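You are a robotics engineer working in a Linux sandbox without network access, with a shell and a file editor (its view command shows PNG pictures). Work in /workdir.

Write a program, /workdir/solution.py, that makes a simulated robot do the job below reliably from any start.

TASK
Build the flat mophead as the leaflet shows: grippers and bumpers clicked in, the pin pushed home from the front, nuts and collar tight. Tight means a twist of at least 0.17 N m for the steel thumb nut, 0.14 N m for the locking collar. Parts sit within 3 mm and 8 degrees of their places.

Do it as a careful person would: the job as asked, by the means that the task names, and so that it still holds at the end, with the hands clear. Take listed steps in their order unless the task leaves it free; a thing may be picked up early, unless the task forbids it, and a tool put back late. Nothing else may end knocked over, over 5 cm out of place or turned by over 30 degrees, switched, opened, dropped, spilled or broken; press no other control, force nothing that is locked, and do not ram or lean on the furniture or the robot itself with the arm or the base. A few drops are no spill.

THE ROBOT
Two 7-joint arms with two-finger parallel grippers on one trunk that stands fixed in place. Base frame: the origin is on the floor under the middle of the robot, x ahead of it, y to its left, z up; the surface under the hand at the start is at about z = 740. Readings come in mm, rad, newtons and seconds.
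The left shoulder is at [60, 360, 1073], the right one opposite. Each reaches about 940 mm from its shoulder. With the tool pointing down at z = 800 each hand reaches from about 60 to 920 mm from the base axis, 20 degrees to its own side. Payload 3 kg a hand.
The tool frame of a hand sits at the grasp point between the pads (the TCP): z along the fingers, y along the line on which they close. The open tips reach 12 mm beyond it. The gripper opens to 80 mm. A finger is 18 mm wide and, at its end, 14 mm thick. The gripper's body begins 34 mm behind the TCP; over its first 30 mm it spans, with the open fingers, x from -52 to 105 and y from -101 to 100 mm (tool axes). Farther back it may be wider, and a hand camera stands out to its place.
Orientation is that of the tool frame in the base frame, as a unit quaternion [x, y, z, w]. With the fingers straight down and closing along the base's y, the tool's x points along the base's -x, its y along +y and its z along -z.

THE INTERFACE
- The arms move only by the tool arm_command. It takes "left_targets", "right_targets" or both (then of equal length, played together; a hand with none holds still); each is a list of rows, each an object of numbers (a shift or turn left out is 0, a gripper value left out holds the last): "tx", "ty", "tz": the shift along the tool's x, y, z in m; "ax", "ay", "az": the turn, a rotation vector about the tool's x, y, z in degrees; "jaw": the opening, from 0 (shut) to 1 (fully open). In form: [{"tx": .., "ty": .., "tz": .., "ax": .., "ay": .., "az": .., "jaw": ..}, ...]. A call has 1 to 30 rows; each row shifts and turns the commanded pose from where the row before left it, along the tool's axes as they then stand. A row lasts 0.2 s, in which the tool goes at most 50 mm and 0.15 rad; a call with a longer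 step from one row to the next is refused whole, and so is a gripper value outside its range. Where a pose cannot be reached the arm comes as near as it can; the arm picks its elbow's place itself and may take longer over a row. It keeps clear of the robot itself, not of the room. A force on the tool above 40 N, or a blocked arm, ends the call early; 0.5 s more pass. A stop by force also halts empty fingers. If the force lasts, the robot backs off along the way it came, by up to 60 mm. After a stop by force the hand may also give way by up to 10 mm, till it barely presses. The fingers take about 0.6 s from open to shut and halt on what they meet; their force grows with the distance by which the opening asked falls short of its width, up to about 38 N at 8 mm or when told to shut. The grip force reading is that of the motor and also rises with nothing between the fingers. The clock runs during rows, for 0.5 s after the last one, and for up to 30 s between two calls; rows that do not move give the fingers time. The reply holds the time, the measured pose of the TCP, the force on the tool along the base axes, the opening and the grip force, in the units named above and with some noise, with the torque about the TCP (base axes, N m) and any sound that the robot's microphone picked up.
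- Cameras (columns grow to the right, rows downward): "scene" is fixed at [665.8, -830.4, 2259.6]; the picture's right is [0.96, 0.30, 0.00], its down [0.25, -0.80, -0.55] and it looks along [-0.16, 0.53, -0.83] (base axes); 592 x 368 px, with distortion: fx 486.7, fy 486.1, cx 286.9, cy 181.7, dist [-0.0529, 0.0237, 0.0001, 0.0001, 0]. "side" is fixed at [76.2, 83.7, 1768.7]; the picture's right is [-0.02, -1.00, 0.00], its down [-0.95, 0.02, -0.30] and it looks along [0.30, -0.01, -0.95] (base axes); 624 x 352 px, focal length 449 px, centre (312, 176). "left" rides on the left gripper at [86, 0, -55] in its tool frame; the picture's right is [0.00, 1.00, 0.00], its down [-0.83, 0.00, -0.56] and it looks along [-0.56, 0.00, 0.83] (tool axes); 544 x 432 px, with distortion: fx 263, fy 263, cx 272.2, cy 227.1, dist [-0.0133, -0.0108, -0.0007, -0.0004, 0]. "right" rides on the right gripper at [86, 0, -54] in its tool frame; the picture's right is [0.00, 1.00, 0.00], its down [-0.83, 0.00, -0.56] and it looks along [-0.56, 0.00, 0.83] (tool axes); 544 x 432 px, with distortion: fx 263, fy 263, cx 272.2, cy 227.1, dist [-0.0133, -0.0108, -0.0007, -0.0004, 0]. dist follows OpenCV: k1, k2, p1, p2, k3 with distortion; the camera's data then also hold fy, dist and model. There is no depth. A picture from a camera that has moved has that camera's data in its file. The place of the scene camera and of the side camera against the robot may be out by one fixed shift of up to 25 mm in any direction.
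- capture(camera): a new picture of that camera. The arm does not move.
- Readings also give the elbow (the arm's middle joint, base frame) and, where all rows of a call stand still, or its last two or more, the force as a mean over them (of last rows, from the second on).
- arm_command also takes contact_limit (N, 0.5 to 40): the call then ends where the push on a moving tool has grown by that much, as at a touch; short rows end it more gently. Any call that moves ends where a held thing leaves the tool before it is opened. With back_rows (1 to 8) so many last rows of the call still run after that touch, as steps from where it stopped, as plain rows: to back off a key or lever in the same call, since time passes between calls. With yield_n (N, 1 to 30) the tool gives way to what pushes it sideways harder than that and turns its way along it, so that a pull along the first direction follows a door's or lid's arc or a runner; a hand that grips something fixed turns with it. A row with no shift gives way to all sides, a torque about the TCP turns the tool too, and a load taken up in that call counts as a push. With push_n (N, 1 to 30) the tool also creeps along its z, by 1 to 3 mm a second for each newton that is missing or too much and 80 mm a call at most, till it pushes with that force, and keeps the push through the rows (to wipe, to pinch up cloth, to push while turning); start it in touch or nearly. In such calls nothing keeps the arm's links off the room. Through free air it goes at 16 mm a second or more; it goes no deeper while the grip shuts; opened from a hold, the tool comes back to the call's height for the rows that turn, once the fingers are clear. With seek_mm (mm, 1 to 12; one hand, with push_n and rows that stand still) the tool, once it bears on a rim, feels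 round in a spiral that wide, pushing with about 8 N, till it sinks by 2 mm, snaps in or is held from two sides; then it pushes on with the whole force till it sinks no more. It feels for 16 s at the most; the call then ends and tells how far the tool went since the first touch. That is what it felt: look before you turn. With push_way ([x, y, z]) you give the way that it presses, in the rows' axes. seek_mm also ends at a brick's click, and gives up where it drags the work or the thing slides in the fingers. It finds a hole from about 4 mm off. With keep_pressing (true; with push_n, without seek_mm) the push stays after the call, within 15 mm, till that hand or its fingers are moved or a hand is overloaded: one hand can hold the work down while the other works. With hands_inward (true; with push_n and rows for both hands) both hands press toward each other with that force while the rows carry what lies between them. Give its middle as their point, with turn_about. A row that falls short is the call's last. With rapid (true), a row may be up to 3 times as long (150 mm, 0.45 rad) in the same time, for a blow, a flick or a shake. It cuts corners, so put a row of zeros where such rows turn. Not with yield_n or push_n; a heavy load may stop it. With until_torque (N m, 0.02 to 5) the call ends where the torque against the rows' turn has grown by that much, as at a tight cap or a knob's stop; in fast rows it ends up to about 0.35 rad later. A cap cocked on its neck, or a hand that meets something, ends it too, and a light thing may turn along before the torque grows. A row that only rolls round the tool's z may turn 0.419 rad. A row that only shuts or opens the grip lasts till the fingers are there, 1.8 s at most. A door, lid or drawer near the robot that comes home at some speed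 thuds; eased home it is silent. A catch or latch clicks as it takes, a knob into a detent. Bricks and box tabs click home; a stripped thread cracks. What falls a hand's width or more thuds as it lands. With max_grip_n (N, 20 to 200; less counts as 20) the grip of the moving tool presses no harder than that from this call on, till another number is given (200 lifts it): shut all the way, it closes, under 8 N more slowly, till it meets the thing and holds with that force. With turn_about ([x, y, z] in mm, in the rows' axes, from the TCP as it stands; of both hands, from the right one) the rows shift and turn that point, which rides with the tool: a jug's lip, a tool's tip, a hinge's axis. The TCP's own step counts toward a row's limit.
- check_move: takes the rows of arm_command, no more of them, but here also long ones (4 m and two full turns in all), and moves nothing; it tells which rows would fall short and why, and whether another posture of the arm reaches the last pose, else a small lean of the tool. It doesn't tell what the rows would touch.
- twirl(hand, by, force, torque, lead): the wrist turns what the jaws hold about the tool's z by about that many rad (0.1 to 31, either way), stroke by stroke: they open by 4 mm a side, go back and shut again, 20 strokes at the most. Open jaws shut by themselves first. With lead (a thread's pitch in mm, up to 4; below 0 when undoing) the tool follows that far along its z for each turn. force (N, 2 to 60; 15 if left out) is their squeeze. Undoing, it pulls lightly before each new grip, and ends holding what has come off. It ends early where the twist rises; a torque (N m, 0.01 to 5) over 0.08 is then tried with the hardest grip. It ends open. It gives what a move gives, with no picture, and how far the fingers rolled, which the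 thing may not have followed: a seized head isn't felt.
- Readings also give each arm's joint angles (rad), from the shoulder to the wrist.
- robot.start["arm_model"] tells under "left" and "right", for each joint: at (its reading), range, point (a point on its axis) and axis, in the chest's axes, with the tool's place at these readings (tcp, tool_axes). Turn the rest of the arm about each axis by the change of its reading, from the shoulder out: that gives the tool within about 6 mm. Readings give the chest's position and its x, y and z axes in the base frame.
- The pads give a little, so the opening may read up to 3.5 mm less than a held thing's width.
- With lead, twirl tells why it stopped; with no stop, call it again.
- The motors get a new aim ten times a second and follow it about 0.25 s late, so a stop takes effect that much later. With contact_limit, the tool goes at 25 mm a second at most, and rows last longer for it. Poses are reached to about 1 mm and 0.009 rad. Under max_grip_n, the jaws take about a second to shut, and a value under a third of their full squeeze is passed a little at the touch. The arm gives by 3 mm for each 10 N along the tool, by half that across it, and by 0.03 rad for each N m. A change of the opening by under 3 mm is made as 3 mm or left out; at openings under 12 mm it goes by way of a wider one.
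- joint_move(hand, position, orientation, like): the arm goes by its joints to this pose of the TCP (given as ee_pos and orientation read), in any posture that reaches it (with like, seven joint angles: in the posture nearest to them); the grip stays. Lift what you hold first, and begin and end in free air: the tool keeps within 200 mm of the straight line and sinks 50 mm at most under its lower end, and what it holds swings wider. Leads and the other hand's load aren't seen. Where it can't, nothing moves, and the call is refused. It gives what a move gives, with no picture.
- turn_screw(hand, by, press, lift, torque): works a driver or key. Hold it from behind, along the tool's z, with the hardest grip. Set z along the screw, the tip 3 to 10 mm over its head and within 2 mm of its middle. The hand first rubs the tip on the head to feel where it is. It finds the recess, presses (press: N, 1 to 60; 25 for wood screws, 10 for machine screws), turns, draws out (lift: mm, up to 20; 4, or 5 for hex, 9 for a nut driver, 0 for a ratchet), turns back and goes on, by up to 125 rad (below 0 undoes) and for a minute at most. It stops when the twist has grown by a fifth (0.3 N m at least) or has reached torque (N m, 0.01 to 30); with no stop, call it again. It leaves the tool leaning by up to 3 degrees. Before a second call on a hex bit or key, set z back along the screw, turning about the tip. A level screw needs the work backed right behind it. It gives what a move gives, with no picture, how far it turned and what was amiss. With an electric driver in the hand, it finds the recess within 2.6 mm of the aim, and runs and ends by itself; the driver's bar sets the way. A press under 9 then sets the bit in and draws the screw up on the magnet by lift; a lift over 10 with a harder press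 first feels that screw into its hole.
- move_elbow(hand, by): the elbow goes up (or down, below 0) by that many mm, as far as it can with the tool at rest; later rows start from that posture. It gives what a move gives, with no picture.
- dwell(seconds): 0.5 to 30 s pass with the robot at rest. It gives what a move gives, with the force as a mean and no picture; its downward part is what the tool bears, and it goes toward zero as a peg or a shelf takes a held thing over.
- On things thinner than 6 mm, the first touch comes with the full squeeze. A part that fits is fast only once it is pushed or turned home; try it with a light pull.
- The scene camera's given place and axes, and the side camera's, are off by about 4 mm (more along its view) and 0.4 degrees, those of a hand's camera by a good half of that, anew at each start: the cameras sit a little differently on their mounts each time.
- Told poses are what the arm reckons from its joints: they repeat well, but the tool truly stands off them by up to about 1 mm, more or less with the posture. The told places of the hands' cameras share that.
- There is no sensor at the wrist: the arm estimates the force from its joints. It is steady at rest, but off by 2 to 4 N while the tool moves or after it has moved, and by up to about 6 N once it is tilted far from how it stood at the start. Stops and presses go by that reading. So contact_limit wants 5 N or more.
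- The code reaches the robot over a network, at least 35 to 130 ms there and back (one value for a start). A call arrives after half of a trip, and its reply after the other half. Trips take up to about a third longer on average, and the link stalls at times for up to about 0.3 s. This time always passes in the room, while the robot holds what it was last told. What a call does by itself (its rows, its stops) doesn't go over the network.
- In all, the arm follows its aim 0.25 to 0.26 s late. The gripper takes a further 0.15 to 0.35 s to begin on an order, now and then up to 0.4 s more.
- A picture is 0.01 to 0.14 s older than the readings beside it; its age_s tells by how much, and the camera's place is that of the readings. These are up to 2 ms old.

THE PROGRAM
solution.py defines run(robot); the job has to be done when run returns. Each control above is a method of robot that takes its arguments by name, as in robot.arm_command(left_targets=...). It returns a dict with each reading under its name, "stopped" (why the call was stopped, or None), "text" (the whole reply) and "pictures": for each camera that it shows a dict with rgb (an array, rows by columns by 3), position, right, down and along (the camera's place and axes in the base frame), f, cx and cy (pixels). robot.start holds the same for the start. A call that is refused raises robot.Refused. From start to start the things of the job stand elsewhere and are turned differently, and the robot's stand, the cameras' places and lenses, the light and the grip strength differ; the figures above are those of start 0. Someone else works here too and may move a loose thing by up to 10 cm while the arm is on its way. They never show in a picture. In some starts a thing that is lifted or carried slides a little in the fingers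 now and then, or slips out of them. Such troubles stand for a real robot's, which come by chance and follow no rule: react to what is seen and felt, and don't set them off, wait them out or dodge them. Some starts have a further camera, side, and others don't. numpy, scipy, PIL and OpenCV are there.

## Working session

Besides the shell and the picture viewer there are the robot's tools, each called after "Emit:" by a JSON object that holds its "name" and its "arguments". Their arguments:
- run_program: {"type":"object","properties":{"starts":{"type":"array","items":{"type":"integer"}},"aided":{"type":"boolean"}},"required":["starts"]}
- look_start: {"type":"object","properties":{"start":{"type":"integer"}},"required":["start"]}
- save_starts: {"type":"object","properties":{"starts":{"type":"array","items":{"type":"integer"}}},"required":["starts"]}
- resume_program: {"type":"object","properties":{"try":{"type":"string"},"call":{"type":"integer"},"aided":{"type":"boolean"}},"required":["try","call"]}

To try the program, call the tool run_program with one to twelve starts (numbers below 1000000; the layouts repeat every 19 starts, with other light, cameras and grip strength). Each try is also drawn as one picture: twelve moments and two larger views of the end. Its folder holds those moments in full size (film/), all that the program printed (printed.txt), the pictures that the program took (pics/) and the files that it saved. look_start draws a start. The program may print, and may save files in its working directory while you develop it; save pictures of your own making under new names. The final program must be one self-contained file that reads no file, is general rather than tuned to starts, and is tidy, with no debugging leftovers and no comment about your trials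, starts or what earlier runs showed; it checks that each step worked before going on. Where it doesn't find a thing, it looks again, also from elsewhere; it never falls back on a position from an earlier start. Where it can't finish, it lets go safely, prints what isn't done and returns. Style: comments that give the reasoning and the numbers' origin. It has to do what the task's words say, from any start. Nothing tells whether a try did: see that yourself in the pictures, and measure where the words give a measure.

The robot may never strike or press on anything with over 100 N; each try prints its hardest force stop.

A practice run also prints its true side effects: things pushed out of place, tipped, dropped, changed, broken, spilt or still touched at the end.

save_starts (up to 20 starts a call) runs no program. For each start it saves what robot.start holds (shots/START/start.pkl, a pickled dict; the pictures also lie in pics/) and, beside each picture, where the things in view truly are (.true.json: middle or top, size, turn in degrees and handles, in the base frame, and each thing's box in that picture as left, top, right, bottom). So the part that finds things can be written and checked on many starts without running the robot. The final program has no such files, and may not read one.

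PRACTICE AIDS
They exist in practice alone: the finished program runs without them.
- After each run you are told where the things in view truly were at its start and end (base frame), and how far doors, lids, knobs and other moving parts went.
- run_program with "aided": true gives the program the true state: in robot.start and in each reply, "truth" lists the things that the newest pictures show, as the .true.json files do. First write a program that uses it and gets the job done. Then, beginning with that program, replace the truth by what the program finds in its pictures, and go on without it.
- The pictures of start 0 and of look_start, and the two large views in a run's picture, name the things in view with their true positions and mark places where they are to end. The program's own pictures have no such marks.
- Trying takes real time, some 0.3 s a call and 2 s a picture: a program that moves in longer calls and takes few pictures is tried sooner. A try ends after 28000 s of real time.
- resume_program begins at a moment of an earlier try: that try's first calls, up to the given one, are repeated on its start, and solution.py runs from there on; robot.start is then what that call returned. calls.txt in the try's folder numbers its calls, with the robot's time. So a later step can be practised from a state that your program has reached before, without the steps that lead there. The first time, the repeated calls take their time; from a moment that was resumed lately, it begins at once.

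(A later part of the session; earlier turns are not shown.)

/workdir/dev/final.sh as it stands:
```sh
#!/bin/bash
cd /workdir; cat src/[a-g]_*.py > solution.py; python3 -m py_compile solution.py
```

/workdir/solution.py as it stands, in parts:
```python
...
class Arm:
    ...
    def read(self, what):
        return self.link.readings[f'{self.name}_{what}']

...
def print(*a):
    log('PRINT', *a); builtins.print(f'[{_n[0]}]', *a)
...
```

View /workdir/pics/m1.png

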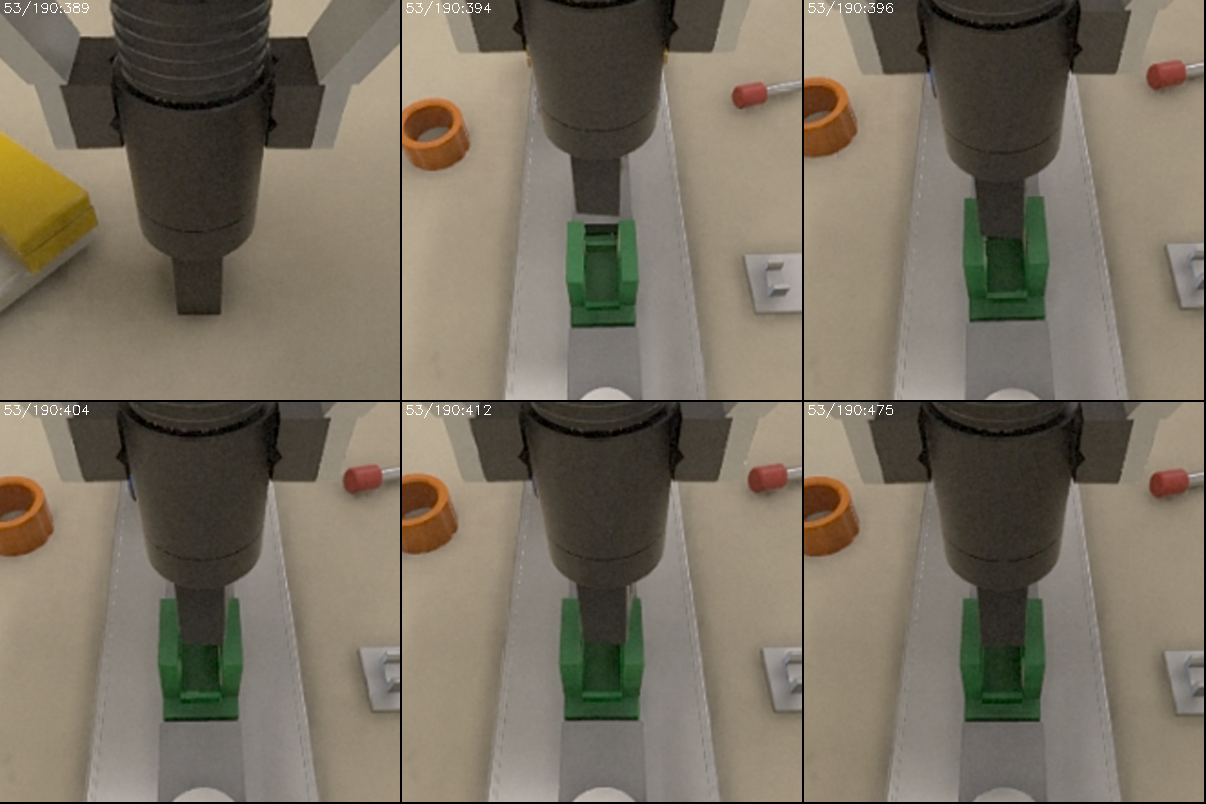

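```bash
cd /workdir && sed -n 1,244p src/a_geo.py
```

```text
"""Builds the flat mophead in the leaflet's order, with two arms and their hand cameras.

The hands first look over the whole table and find the frame, the leaflet and each part by its
colour and outline. For each part a planner then picks the hand, the grip and a clear way. The part
is measured again from near by and in the jaws, and goes into its seat by feel. Every step is
checked, by a click, a torque, a depth or a look. After a trouble the hands lay down what they
hold, look round anew, and go on with what remains to be done.
"""

import copy
import functools
import itertools
from collections import Counter, namedtuple

import cv2
import numpy as np
from scipy.spatial.transform import Rotation


# ---------------------------------------------------------------------------------------------
# Geometry. Lengths are in mm and angles in degrees, unless a name says otherwise.
# ---------------------------------------------------------------------------------------------

def rot(axis, degrees):
    return cv2.Rodrigues(np.eye(3)['xyz'.index(axis)] * np.radians(degrees))[0]


def turn_of(matrix):
    """The rotation vector of a matrix, in degrees."""
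    return np.degrees(Rotation.from_matrix(matrix).as_rotvec())


def wrap(angle, period=360.0):
    return (angle + period / 2) % period - period / 2


def norm(vector):
    return float(np.linalg.norm(vector))


class Pose:
    """A rigid placement: outer = R @ inner + p."""

    def __init__(self, p=(0, 0, 0), R=None):
        self.p = np.array(p, float)
        self.R = np.eye(3) if R is None else np.array(R, float)

    def __matmul__(self, other):
        return Pose(self.R @ other.p + self.p, self.R @ other.R)

    def __call__(self, points):
        return np.asarray(points, float) @ self.R.T + self.p

    @property
    def inv(self):
        return Pose(-self.R.T @ self.p, self.R.T)

    @property
    def yaw(self):
        """Taken from the y axis, which stays level when a tool tilts forward."""
        return float(np.degrees(np.arctan2(-self.R[0, 1], self.R[1, 1])))

    def moved(self, shift):
        return Pose(self.p + shift, self.R)

    def raised(self, by):
        return self.moved((0, 0, by))

    def at_height(self, z):
        return Pose((*self.p[:2], z), self.R)

    def nudged(self, by):
        """Shifted by by[:3] and turned by by[3:], both in its own axes."""
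        return self @ Pose(by[:3], cv2.Rodrigues(np.radians(by[3:6]))[0])

    def to(self, other):
        """The nudge that takes this pose to the other."""
        step = self.inv @ other
        return np.r_[step.p, turn_of(step.R)]


def level(x, y, z, yaw=0.0):
    return Pose((x, y, z), rot('z', yaw))


def downward(p, yaw=0.0, tilt=0.0):
    """A tool pose with the fingers down, tilted away from the camera's side by tilt."""
    return Pose(p, rot('z', yaw) @ rot('y', 180 - tilt))


def spaced(lo, hi, step):
    count = max(1, int(round((hi - lo) / step)))
    return lo + (np.arange(count) + 0.5) * (hi - lo) / count


class Box:
    """A box along a part's axes. The tone names its colour; drawn tells if its edges are matched."""

    def __init__(self, x, y, z, tone='grey', drawn=True):
        self.lo, self.hi = np.sort(np.array([x, y, z], float), axis=1).T
        self.tone, self.drawn = tone, drawn

    def enter(self, eye, rays, grow=0.0):
        """How far along each ray the solid begins (inf for a miss)."""
        rays = np.where(np.abs(rays) < 1e-9, 1e-9, rays)
        a, b = (self.lo - grow - eye) / rays, (self.hi + grow - eye) / rays
        near, far = np.minimum(a, b).max(1), np.maximum(a, b).min(1)
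        return np.where((near < far) & (far > 0), near, np.inf)

    def distance(self, points):
        out = np.maximum(self.lo - points, points - self.hi)
        return np.linalg.norm(np.maximum(out, 0), axis=1) + np.minimum(out.max(1), 0)

    @property
    def corners(self):
        return mesh(*zip(self.lo, self.hi))

    def outline(self, eye, step):
        """Points along the edges, and the edges' directions there."""
        points, tangents = [], []
        for k in range(3):
            i, j = (k + 1) % 3, (k + 2) % 3
            along = spaced(self.lo[k], self.hi[k], step)
            for a, b in itertools.product((self.lo, self.hi), repeat=2):
                edge = np.empty((len(along), 3))
                edge[:, i], edge[:, j], edge[:, k] = a[i], b[j], along
                points.append(edge)
                tangents.append(np.tile(np.eye(3)[k], (len(along), 1)))
        return np.vstack(points), np.vstack(tangents)


class Round:
    """A cylinder along one of a part's axes; with a bore it is a tube."""

    def __init__(self, axis, at, radius, span, tone='grey', drawn=True, bore=0.0):
        self.k = 'xyz'.index(axis)
        self.across = [i for i in range(3) if i != self.k]
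        self.at, self.radius, self.span = np.array(at, float), radius, np.sort(span)
        self.tone, self.drawn, self.bore = tone, drawn, bore

    def _within(self, eye, rays, radius):
        e, d = eye[self.across] - self.at, rays[:, self.across]
        a, b = (d * d).sum(1) + 1e-12, d @ e
        root = np.sqrt(np.maximum(b * b - a * (e @ e - radius * radius), 0))
        return (-b - root) / a, (-b + root) / a

    def enter(self, eye, rays, grow=0.0):
        d = np.where(np.abs(rays[:, self.k]) < 1e-9, 1e-9, rays[:, self.k])
        a, b = (self.span[0] - grow - eye[self.k]) / d, (self.span[1] + grow - eye[self.k]) / d
        near, far = self._within(eye, rays, self.radius + grow)
        near, far = np.maximum(near, np.minimum(a, b)), np.minimum(far, np.maximum(a, b))
        if self.bore:
            first, last = self._within(eye, rays, self.bore - grow)
            near = np.where((first < near) & (near < last), last, near)
        return np.where((near < far) & (far > 0), near, np.inf)

    def _lift(self, across, along):
        points = np.empty((len(across), 3))
        points[:, self.across], points[:, self.k] = across, along
        return points

    def rims(self, step):
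        points, tangents = [], []
        for radius in filter(None, (self.radius, self.bore)):
            angle = spaced(0, 2 * np.pi, min(step / radius, 0.5))
            ring = np.c_[np.cos(angle), np.sin(angle)]
            for end in self.span:
                points.append(self._lift(self.at + radius * ring, end))
                tangents.append(self._lift(ring[:, ::-1] * [-1, 1], 0))
        return points, tangents

    def outline(self, eye, step):
        """The rims, and the two lines along which the eye's rays graze the side."""
        points, tangents = self.rims(step)
        e = eye[self.across] - self.at
        half = np.arccos(min(1.0, self.radius / (np.hypot(*e) + 1e-9)))
        along = spaced(*self.span, step)
        for angle in np.arctan2(e[1], e[0]) + np.array([-half, half]):
            graze = self.at + self.radius * np.array([np.cos(angle), np.sin(angle)])
            points.append(self._lift(np.tile(graze, (len(along), 1)), along))
            tangents.append(self._lift(np.zeros((len(along), 2)), 1))
        return np.vstack(points), np.vstack(tangents)


class Hole(Round):
    """A narrow bore, of which only the mouths are seen."""

    def __init__(self, axis, at, radius, span):
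        super().__init__(axis, at, radius, span, 'hole')

    def enter(self, eye, rays, grow=0.0):
        return np.full(len(rays), np.inf)

    def outline(self, eye, step):
        return tuple(map(np.vstack, self.rims(step / 2)))


class Groove(Box):
    """A recess, of which only the edges are seen."""

    enter = Hole.enter


class Placed:
    """A solid of one part, as it sits on another."""

    def __init__(self, solid, pose, drawn):
        self.solid, self.pose, self.back = solid, pose, pose.inv
        self.tone, self.drawn = solid.tone, solid.drawn and drawn

    def enter(self, eye, rays, grow=0.0):
        return self.solid.enter(self.back(eye), rays @ self.pose.R, grow)

    def outline(self, eye, step):
        points, tangents = self.solid.outline(self.back(eye), step)
        return self.pose(points), tangents @ self.pose.R.T


def first_hit(solids, eye, rays, grow=0.0):
    """How far along each ray the nearest solid lies, and which one that is."""
    depth = np.array([solid.enter(eye, rays, grow) for solid in solids])
    return depth.min(0), depth.argmin(0)


def mesh(*axes):
    return np.stack(np.meshgrid(*axes, indexing='ij'), -1).reshape(-1, len(axes))


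def skin(shape, pose, step):
    """Points on a shape's edges and on the faces that show from above, with their tones."""
    eye = pose.inv(pose.p + (0, 1, 1e5))
    edges = [pose(solid.outline(eye, step)[0]) for solid in shape]
    which = np.concatenate([np.full(len(edge), k) for k, edge in enumerate(edges)])
    edges = np.vstack(edges)
    rays = pose.inv(mesh(*(spaced(lo, hi, step) for lo, hi in zip(edges.min(0)[:2], edges.max(0))), pose.p[2:])) - eye
    depth, hit = first_hit(shape, eye, rays)
    met = np.isfinite(depth)
    tones = np.array([solid.tone for solid in shape])[np.r_[which, hit[met]]]
    return np.vstack([edges, pose(eye + rays[met] * depth[met, None])]), tones


# ---------------------------------------------------------------------------------------------
# The parts, as measured in close pictures. Each has its origin under its middle, as it stands
# on the table. The frame's x runs along it, and its y points to the back.
```

```bash
cd /workdir && cat src/b_vis.py; dev/final.sh; awk 'length>130{print FILENAME": "FNR": "length}' src/*.py; python3 -m pyflakes solution.py 2>&1 | head; grep -n -i "#DEV\|start [0-9]\|trial\|debug\|truth\|open(\|pickle" solution.py | head
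```

```text
# ---------------------------------------------------------------------------------------------
# Seeing: a shape's edges are laid over a picture and moved until they lie on its edges.
# ---------------------------------------------------------------------------------------------

TONES = ('table', 'grey', 'black', 'blue', 'green', 'yellow', 'red', 'other')
HIDDEN = -1


class View:
    """One picture with its camera. fix is the camera's true pose in the axes of the told one,
    and tint the table's colour in this camera."""

    def __init__(self, picture, fix=None, tint=None):
        self.rgb = np.asarray(picture['rgb'])
        axes = np.array([picture['right'], picture['down'], picture['along']]).T
        self.told = Pose(picture['position'], Rotation.from_matrix(axes).as_matrix())
        self.camera = self.told if fix is None else self.told @ fix
        self.focal = np.array([picture['f'], picture.get('fy', picture['f'])], float)
        self.centre = np.array([picture['cx'], picture['cy']], float)
        self.dist = np.array(picture.get('dist', np.zeros(5)), float)
        self.size = np.array(self.rgb.shape[1::-1])
        self.tint = tint
        self.tool = None
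        self.hand = []
        self._maps = {}

    def project(self, points):
        local = self.camera.inv(points)
        x, y = np.moveaxis(local[..., :2] / np.maximum(local[..., 2:], 1e-3), -1, 0)
        k1, k2, p1, p2, k3 = self.dist
        r2 = np.minimum(x * x + y * y, 2.5)     # the lens model folds back outside the picture
        gain = 1 + r2 * (k1 + r2 * (k2 + r2 * k3))
        bent = [x * gain + 2 * p1 * x * y + p2 * (r2 + 2 * x * x), y * gain + 2 * p2 * x * y + p1 * (r2 + 2 * y * y)]
        return np.stack(bent, -1) * self.focal + self.centre

    def rays(self, pixels):
        flat = (np.asarray(pixels, float).reshape(-1, 1, 2) - self.centre) / self.focal
        flat = cv2.undistortPoints(flat, np.eye(3), self.dist).reshape(-1, 2)
        return np.c_[flat, np.ones(len(flat))] @ self.camera.R.T

    def shows(self, points, others=(), margin=1.0):
        """Which points lie in the picture, hidden neither by the fingers nor by the other things."""
        pixels = self.project(points)
        seen = ((pixels > 4) & (pixels < self.size - 5)).all(-1)
        for solids, pose, grow in self.hand + [(solids, pose, margin) for solids, pose in others]:
            if seen.any():
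                eye = pose.inv(self.camera.p)
                seen[seen] = first_hit(solids, eye, pose.inv(points[seen]) - eye, grow)[0] > 1
        return seen

    def map(self, name):
        """Lab colours; or blueness, greenness and brightness as logarithms; or each pixel's index in
        TONES; or a measure that rises into things of one tone whatever the light."""
        if name not in self._maps:
            if name == 'lab':
                lab = cv2.cvtColor(self.rgb.astype(np.float32) / 255, cv2.COLOR_RGB2Lab)
                self._maps[name] = cv2.GaussianBlur(lab, (0, 0), 0.6)
            elif name == 'log':
                r, g, b = cv2.split(np.log(cv2.GaussianBlur(self.rgb.astype(np.float32), (0, 0), 1.0) + 4))
                self._maps[name] = np.stack([b - r, g - r, (r + g + b) / 3], -1)
            elif name == 'tones':
                # The beige top varies by 0.03 in blueness, and metal is bluer by 0.1 to 0.3.
                # Shadows darken the top by 0.5, and black plastic is darker by 1 or more.
                blue, green, light = np.moveaxis(self.map('log') - self.tint, -1, 0)
                tests = {'blue': (blue > 0.6) & (green < 0.6 * blue), 'green': (green > 0.2) & (green > 0.6 * blue),
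                         'yellow': (blue < -0.6) & (green > 0.35 * blue), 'red': green < -0.35, 'black': light < -0.9,
                         'grey': blue > 0.085, 'table': blue > -0.15}
                self._maps[name] = np.select(list(tests.values()), [TONES.index(t) for t in tests], TONES.index('other'))
            else:
                r, g, b = cv2.split(cv2.GaussianBlur(self.rgb.astype(np.float32), (0, 0), 0.7))
                total = r + g + b + 20
                self._maps.update(black=-0.35 * np.log(total), blue=(b - r) / total, yellow=(g - b) / total,
                                  green=1.3 * (g - r) / total, red=(r - g) / total)
        return self._maps[name]

    def sample(self, name, pixels):
        at = np.asarray(pixels, np.float32)
        return cv2.remap(self.map(name), at[..., 0], at[..., 1], cv2.INTER_LINEAR, borderMode=cv2.BORDER_REPLICATE)


class Edges:
    """Points on edges of a shape, with their normals in a view. side is +1 where the tone lies
    along the normal, -1 where it lies against it and 0 where the contrast may go either way."""

    def __init__(self, view, points, normals, tones, side):
        self.view, self.points, self.normals, self.tones, self.side = view, points, normals, tones, side

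    @classmethod
    def of(cls, view, shape, pose, others=(), spacing=3.5):
        """The edges that the view should show, about spacing pixels apart."""
        eye = pose.inv(view.camera.p)
        drawn = [solid for solid in shape if solid.drawn]
        outlines = [solid.outline(eye, spacing * norm(eye) / view.focal[0]) for solid in drawn]
        points, tangents = (np.vstack(column) for column in zip(*outlines))
        tones = np.concatenate([[solid.tone] * len(line[0]) for solid, line in zip(drawn, outlines)])
        pixels = view.project(pose(points))
        along = view.project(pose(points + tangents * 0.5)) - pixels
        length = np.linalg.norm(along, axis=1)
        keep = view.shows(pose(points), others) & (first_hit(shape, eye, points - eye, -0.06)[0] > 1)
        keep &= length > 0.1 * view.focal[0] / np.linalg.norm(points - eye, axis=1)     # not seen end-on
        points, tones, pixels = points[keep], tones[keep], pixels[keep]
        normals = (along[keep] / length[keep, None])[:, ::-1] * [1, -1]
        side = np.zeros(len(points))
        names = np.array([solid.tone for solid in shape])
        for sign in SIDES if len(points) else ():
            depth, which = first_hit(shape, eye, view.rays(pixels + sign * 0.7 * normals) @ pose.R)
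            side += sign * (np.isfinite(depth) & (names[which] == tones))
        # Of coloured solids only the silhouette is sure to show; bare metal shows its creases too.
        either = np.isin(tones, ('grey', 'hole'))
        side[either] = 0
        keep = either | (side != 0)
        return cls(view, points[keep], normals[keep], tones[keep], side[keep])

    def strength(self, pose, offsets):
        """How much the picture looks like this edge, at offsets (half a pixel apart) along each normal."""
        wider = np.r_[offsets[0] - np.arange(4, 0, -1) / 2, offsets, offsets[-1] + np.arange(1, 5) / 2]
        grid = self.view.project(pose(self.points))[:, None] + wider[None, :, None] * self.normals[:, None]
        lab = self.view.sample('lab', grid)
        strength = np.linalg.norm(lab[:, 5:-3] - lab[:, 3:-5], axis=2)
        for tone in set(self.tones[self.side != 0]):
            rows = (self.tones == tone) & (self.side != 0)
            tint = self.view.sample(tone, grid[rows])
            strength[rows] *= np.clip((tint[:, 8:] - tint[:, :-8]) * self.side[rows, None] / 0.08, 0, 1)
        return strength

    def match(self, pose, reach):
        """Finds the picture's edge within reach pixels of each point; a strong, near one wins."""
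        offsets = np.arange(-reach, reach + 0.1, 0.5)
        strength = self.strength(pose, offsets)
        peaks = np.zeros_like(strength)
        inner = strength[:, 1:-1]
        peaks[:, 1:-1] = np.where((inner >= strength[:, :-2]) & (inner > strength[:, 2:]), inner, 0)
        best = (np.sqrt(peaks) * np.exp(-0.75 * (offsets / reach) ** 2)).argmax(1).clip(1, len(offsets) - 2)
        rows = np.arange(len(best))
        a, b, c = (strength[rows, best + k] for k in (-1, 0, 1))
        offset = offsets[best] + np.clip(0.25 * (a - c) / np.minimum(a - 2 * b + c, -1e-6), -0.25, 0.25)
        self.found = self.view.project(pose(self.points)) + offset[:, None] * self.normals
        self.weight = np.clip((peaks[rows, best] - 0.8) / 2.5, 0, 1)    # grain makes steps of under 1

    def misses(self, pose):
        return ((self.view.project(pose(self.points)) - self.found) * self.normals).sum(1)


class Fit:
    """A pose found in pictures. count edge points should show, and share of them were met within a pixel."""

    def __init__(self, pose, share=0.0, edges=()):
        self.pose, self.share, self.edges = pose, share, edges
        self.count = sum(len(e.points) for e in edges)


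def best_fit(fits):
    return max(fits, key=lambda fit: fit.share)


def fit_edges(edges_at, pose, slack, reaches=(6, 4, 2.5, 2)):
    """Robust least squares on the pose. slack is how far it may be off, in its own six freedoms."""
    slack = np.array(slack, float) + 1e-4
    start, nudge = pose, np.zeros(6)
    for reach in reaches:
        edges = [e for e in edges_at(pose) if len(e.points)]
        if sum(len(e.points) for e in edges) < 8:
            return Fit(pose)
        for e in edges:
            e.match(pose, reach)

        def misses(by):
            return np.concatenate([e.misses(start.nudged(by)) for e in edges])

        base = misses(nudge)
        slope = np.stack([(misses(nudge + 0.01 * axis) - base) / 0.01 for axis in np.eye(6)], 1)
        trust = np.concatenate([e.weight for e in edges])
        step = np.zeros(6)
        for _ in range(8):
            # Neighbouring points err alike, so each counts as if it were good to 0.8 pixel only.
            weight = trust / (1 + ((base + slope @ step) / (reach / 4)) ** 2) ** 1.5 / 0.8 ** 2
            normal = slope.T @ (slope * weight[:, None]) + np.diag(slack ** -2)
            step = -np.linalg.solve(normal, slope.T @ (weight * base) + nudge / slack ** 2)
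        nudge = nudge + step
        pose = start.nudged(nudge)
    met = np.minimum(2 * trust, 1) * (np.abs(base + slope @ step) < 1)
    return Fit(pose, float(met.mean()), edges)


def fit_shape(views, shape, pose, slack, others=(), reaches=(6, 4, 2.5, 2)):
    return fit_edges(lambda at: [Edges.of(view, shape, at, others) for view in views], pose, slack, reaches)


def fit_widely(views, shape, pose, slack, others=()):
    """Highlights on bare metal can trap a fit, so a poor one is tried again from guesses round it."""
    best = best_fit(fit_shape(views, shape, pose, slack, others, reaches) for reaches in ((8, 5, 3, 2), (2.5, 2)))
    steps = [sign * step for step in np.diag(slack) if step.max() >= 2 for sign in SIDES]
    for step in steps * 2:
        if best.share < 0.75:
            fit = fit_shape(views, shape, best.pose.nudged(step), slack, others, (5, 3, 2, 2))
            best = fit if fit.share > best.share + 0.05 else best
    return best


def camera_fix(view, width):
    """The camera's true place on its mount, from the two black pads, whose place in the tool is known.

    The told turn of the camera is good to 0.25 degrees, which matters little so near by.
    """
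    points, inward = [], []
    for s in SIDES:
        y, z = s * (width / 2 + np.linspace(2, 7.5, 8)), np.linspace(-3, 8, 14)
        points += [np.c_[0 * y + 8.5, y, 0 * y + 10.15], np.c_[0 * y - 8.5, y, 0 * y - 5.15],
                   np.c_[0 * z + 8.5, 0 * z + s * (width / 2 + 9.5), z]]
        inward += [[0, 0, -1]] * 8 + [[0, 0, 1]] * 8 + [[0, -s, 0]] * 14
    points, inward = np.vstack(points), np.array(inward, float)
    tangents = np.cross(inward, [1, 0, 0])

    def edges_at(pose):
        pixels = view.project(pose(points))
        normals = (view.project(pose(points + tangents)) - pixels)[:, ::-1] * [1, -1]
        normals /= np.linalg.norm(normals, axis=1)[:, None]
        side = np.sign(((view.project(pose(points + inward)) - pixels) * normals).sum(1))
        return [Edges(view, points, normals, np.array(['black'] * len(points)), side)]

    slack = (6, 6, 6, 0, 0, 0.3)
    guesses = [view.tool.moved(view.camera.R @ shift) for shift in mesh((-2.5, 2.5), (-2.5, 2.5), (-4, 4))]
    best = best_fit(fit_edges(edges_at, guess, slack, (10, 6, 3, 2)) for guess in guesses)
    best = fit_edges(edges_at, best.pose, slack, (2, 2))
    return view.told.inv @ view.tool @ best.pose.inv @ view.camera, best.share
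src/f_plan.py: 194: 132
python3.13: No module named pyflakes
```

```bash
cd /workdir && cat > dev/unused.py <<'E'
import ast,re,sys
src=open('/workdir/solution.py').read(); T=ast.parse(src)
names={}
for n in ast.walk(T):
    if isinstance(n,(ast.FunctionDef,ast.ClassDef)): names[n.name]=n.lineno
for n in T.body:
    if isinstance(n,ast.Assign):
        for t in ast.walk(n.targets[0]):
            if isinstance(t,ast.Name): names[t.id]=n.lineno
    if isinstance(n,(ast.Import,ast.ImportFrom)):
        for a in n.names: names[a.asname or a.name]=n.lineno
loads=[n.id for n in ast.walk(T) if isinstance(n,ast.Name) and isinstance(n.ctx,ast.Load)]+[n.attr for n in ast.walk(T) if isinstance(n,ast.Attribute) and isinstance(n.ctx,ast.Load)]
print('unused top:',[k for k in names if k not in loads and not k.startswith('__')])
print('unused attrs:',sorted({n.attr for n in ast.walk(T) if isinstance(n,ast.Attribute) and isinstance(n.ctx,ast.Store)}-set(loads)))
for f in ast.walk(T):
    if isinstance(f,ast.FunctionDef):
        st={n.id for n in ast.walk(f) if isinstance(n,ast.Name) and isinstance(n.ctx,ast.Store)}|{a.arg for a in f.args.args}
        ld={n.id for n in ast.walk(f) if isinstance(n,ast.Name) and isinstance(n.ctx,ast.Load)}
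        u=st-ld-{'_','self','cls'}
        if u: print(f.name,f.lineno,u)
import builtins
defined=set(names)|set(dir(builtins))|{n.id for n in ast.walk(T) if isinstance(n,ast.Name) and isinstance(n.ctx,ast.Store)}|{a.arg for n in ast.walk(T) if isinstance(n,ast.arguments) for a in n.args+n.kwonlyargs+[x for x in (n.vararg,n.kwarg) if x]}|{n.name for n in ast.walk(T) if isinstance(n,ast.ExceptHandler)}
print('undefined:',{n.id for n in ast.walk(T) if isinstance(n,ast.Name)}-defined)
print('trailing ws:',[i+1 for i,l in enumerate(src.split('\n')) if l!=l.rstrip()], 'triple blank:',len(re.findall(r'\n\n\n\n',src)))
E
python3 dev/unused.py; sed -n 194p src/f_plan.py; awk 'length>120' solution.py | wc -l; wc solution.py
```

```text
unused top: ['run']
unused attrs: []
outline 118 {'eye'}
enter 191 {'eye', 'grow'}
outline 194 {'eye'}
undefined: set()
trailing ws: [] triple blank: 0
            if pitch > 40 and roll < 22 and lowest(pose @ grip, fingers(width + 12)) > TABLE + 3.5 and pose.R[2] @ grip.R[:, 2] < 0:
40
  2273  15072 119804 solution.py
```

```bash
cd /workdir && awk 'length>120{print substr(FILENAME,5,1) FNR"|"$0}' src/*.py
```

```text
a303|    'gripper': Part('cloth gripper', 18, 4, 26, [level(s * RING_X, t * RING_Y, PLATE) for s, t in CORNERS], [(0, 0, 0, 27.5)]),
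a308|                  [(yaw, x, 0, 28.5) for x in (0, 14, -14) for yaw in (0, 180)] + [(yaw, 0, 0, 52.4) for yaw in (90, 270)]),
a310|    'socket': Part('socket', 72, 26.5, 8, [level(0, 0, PLATE + FORK_FLOOR)], [(yaw, 0, 0, 31.7) for yaw in range(0, 180, 30)]),
a311|    'pin': Part('pin', 6.7, PIN_SHAFT, 13, [level(0, -CHEEK, PLATE + FORK_HOLE, 90)], [(180, 0, 0, 13.5), (0, 0, 0, 13.5)]),
a320|           'bumper': [pinch for y in (0, 20, 38) for pinch in ((level(0, y, 7.6, 90), 27.4), (Pose((0, y, 7.6), FLAT), 14))],
a321|           'clamp': [pinch for x in (0, 16, -16) for pinch in ((level(x, 0, 8.4), 28.5), (Pose((x, 0, 8.4), FLAT), 16.3))]
b70|                self._maps[name] = np.select(list(tests.values()), [TONES.index(t) for t in tests], TONES.index('other'))
c32|        middle, radius = pose(points.mean(0)) - camera, np.linalg.norm(points - points.mean(0), axis=1).max() + grow + 10
c74|        mask = cv2.morphologyEx(((self.plan(tones, 10) > 0.45) & within).astype(np.uint8), cv2.MORPH_OPEN, np.ones((2, 2)))
c272|        """The share of the shape's edges that lie on steps in the pictures, at the best of the shifts, and that pose."""
c283|                met.append(np.where(self.at(self.views.index(view), pixels) == HIDDEN, HIDDEN_EDGE, np.clip(step, 0, 1)))
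c298|                ways = [self.slide_edges(views[:3], shape, level(*spot, yaw) @ rest, shifts) for yaw in range(0, period, 12)]
d114|        return min((joints - self.limits[:, 0]).min() - 0.04, (self.limits[:, 1] - joints).min() - 0.04, joints[3] - 0.7)
e77|        return best_fit(fit_shape(views, SHAPES[kind], self.frame.pose @ seat @ offset, slack, others) for offset in offsets)
e81|        return self.fit_built(views, 'pin', PIN_SEAT, (3, 1, 1, 0, 0.3, 0.3), (), [Pose((-out, 0, 0)) for out in range(0, 20, 4)])
e108|        fit = fit_shape(search.near(rough.p) or views, self.assembly(), rough, (4, 4, 0, 0, 0, 1.5), (), (8, 5, 3, 2, 2))
e159|                shown = np.array([fit.share, likeness, bore_shows(search.near(fit.pose.p) or search.views, kind, fit.pose)])
e174|            merit -= 0.17 * any(thing.shape[0].distance(thing.pose.inv([(*middle[:2], TABLE + 10)])) < 4 for thing in holders)
e199|            if thing.kind in ('nut', 'clamp', 'pin') or seen.mean() < 0.7 or norm((points[0] - view.camera.p)[:2]) > 260:
f71|    """The handiest plain grips by which a part can be taken while another hand has it, each with a price and a width."""
f120|        # Joints near their ends count, a twisted wrist, and an elbow that swings out, as it does when the wrist is straight.
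f125|        ways = [(abs(tilt) + 0.5 * norm(hold[1:3]) + 4 * (hold[3] != holds[0][3]), arm, grip_of(thing, hold, tilt), hold[3])
f137|            pick = cheapest((self.cost(arm, pose @ grip, width + 12, skip), pose) for pose in copies(thing.kind, thing.pose))
f148|        return self.transfer(thing, [(seat, self.bench.frame.pose @ seat) for seat in self.bench.open_seats(thing.kind)],
f164|            home, ahead = (self.bench.frame.pose @ PIN_SEAT @ Pose((-gap, 0, 0)) @ PIN_HOLD for gap in (0, PIN_STANDOFF))
f170|                        plans.append(plan._replace(cost=plan.cost + cost + regrip(arm, place, place @ plan.grip), seat=PIN_SEAT))
f177|        spots = [spot for spot in self.bench.free_spots(thing.pose.p, 62, [thing]) if away is None or norm(spot - away[:2]) > 160]
f194|            if pitch > 40 and roll < 22 and lowest(pose @ grip, fingers(width + 12)) > TABLE + 3.5 and pose.R[2] @ grip.R[:, 2] < 0:
f223|                room = sum(outline.distance(thing.pose.inv(others - share * shift)).min(initial=30) for share in (0.3, 1))
f228|                    plans.append(Plan(cost, thing, arm, thing.pose, thing.pose.inv @ tool, 0, None, thing.pose.moved(shift)))
f239|                strain = sum(self.strain(arm, [tool @ BACK, tool]) for arm, tool in ((giver, offer), (taker, offer @ facing)))
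f259|        others = [other for other in others if norm(other.pose.p - thing.pose.p) < (130 if other.kind == 'socket' else 90)]
f279|            best = cheapest((self.cost(arm, place.raised(6) @ arm.inhand.inv, arm.width + 10), place) for place in places)
f304|                options.append((costs[first - np.arange(steps + 1)].max() + 3 * (8 - steps), arm, yaws[first], 20 * steps))
g11|LOOKOUTS = [(440, 370, -20), (440, 250, -32), (440, 125, -20), (670, 125, -20), (620, 210, 0), (620, 370, 0), (670, 370, -20)]
g93|            return fit_shape([view], frame.shape, frame.pose @ level(*shift), (3, 3, 1.5, 0.3, 0.3, 1), others, (8, 5, 3, 2))
g351|        fit = self.bench.fit_built([view], kind, seat, (2, 2, 2, 1, 1, 2 * (kind not in ROUND)), offsets=[seat.inv @ expected])
g475|        top = downward(frame((-arm.side * RING_X, RING_Y, PLATE + CLICKED['gripper'] + TIPS)), frame.yaw + 90 - arm.side * 140)
g507|        best = cheapest((self.planner.cost(arm, before, 30, [self.bench.frame], (0, 50), True), arm) for arm in self.arms)
g543|            names = [f'{part.name} {k + 1}' if len(part.seats) > 1 else f'the {part.name}' for k in range(len(part.seats))]
```

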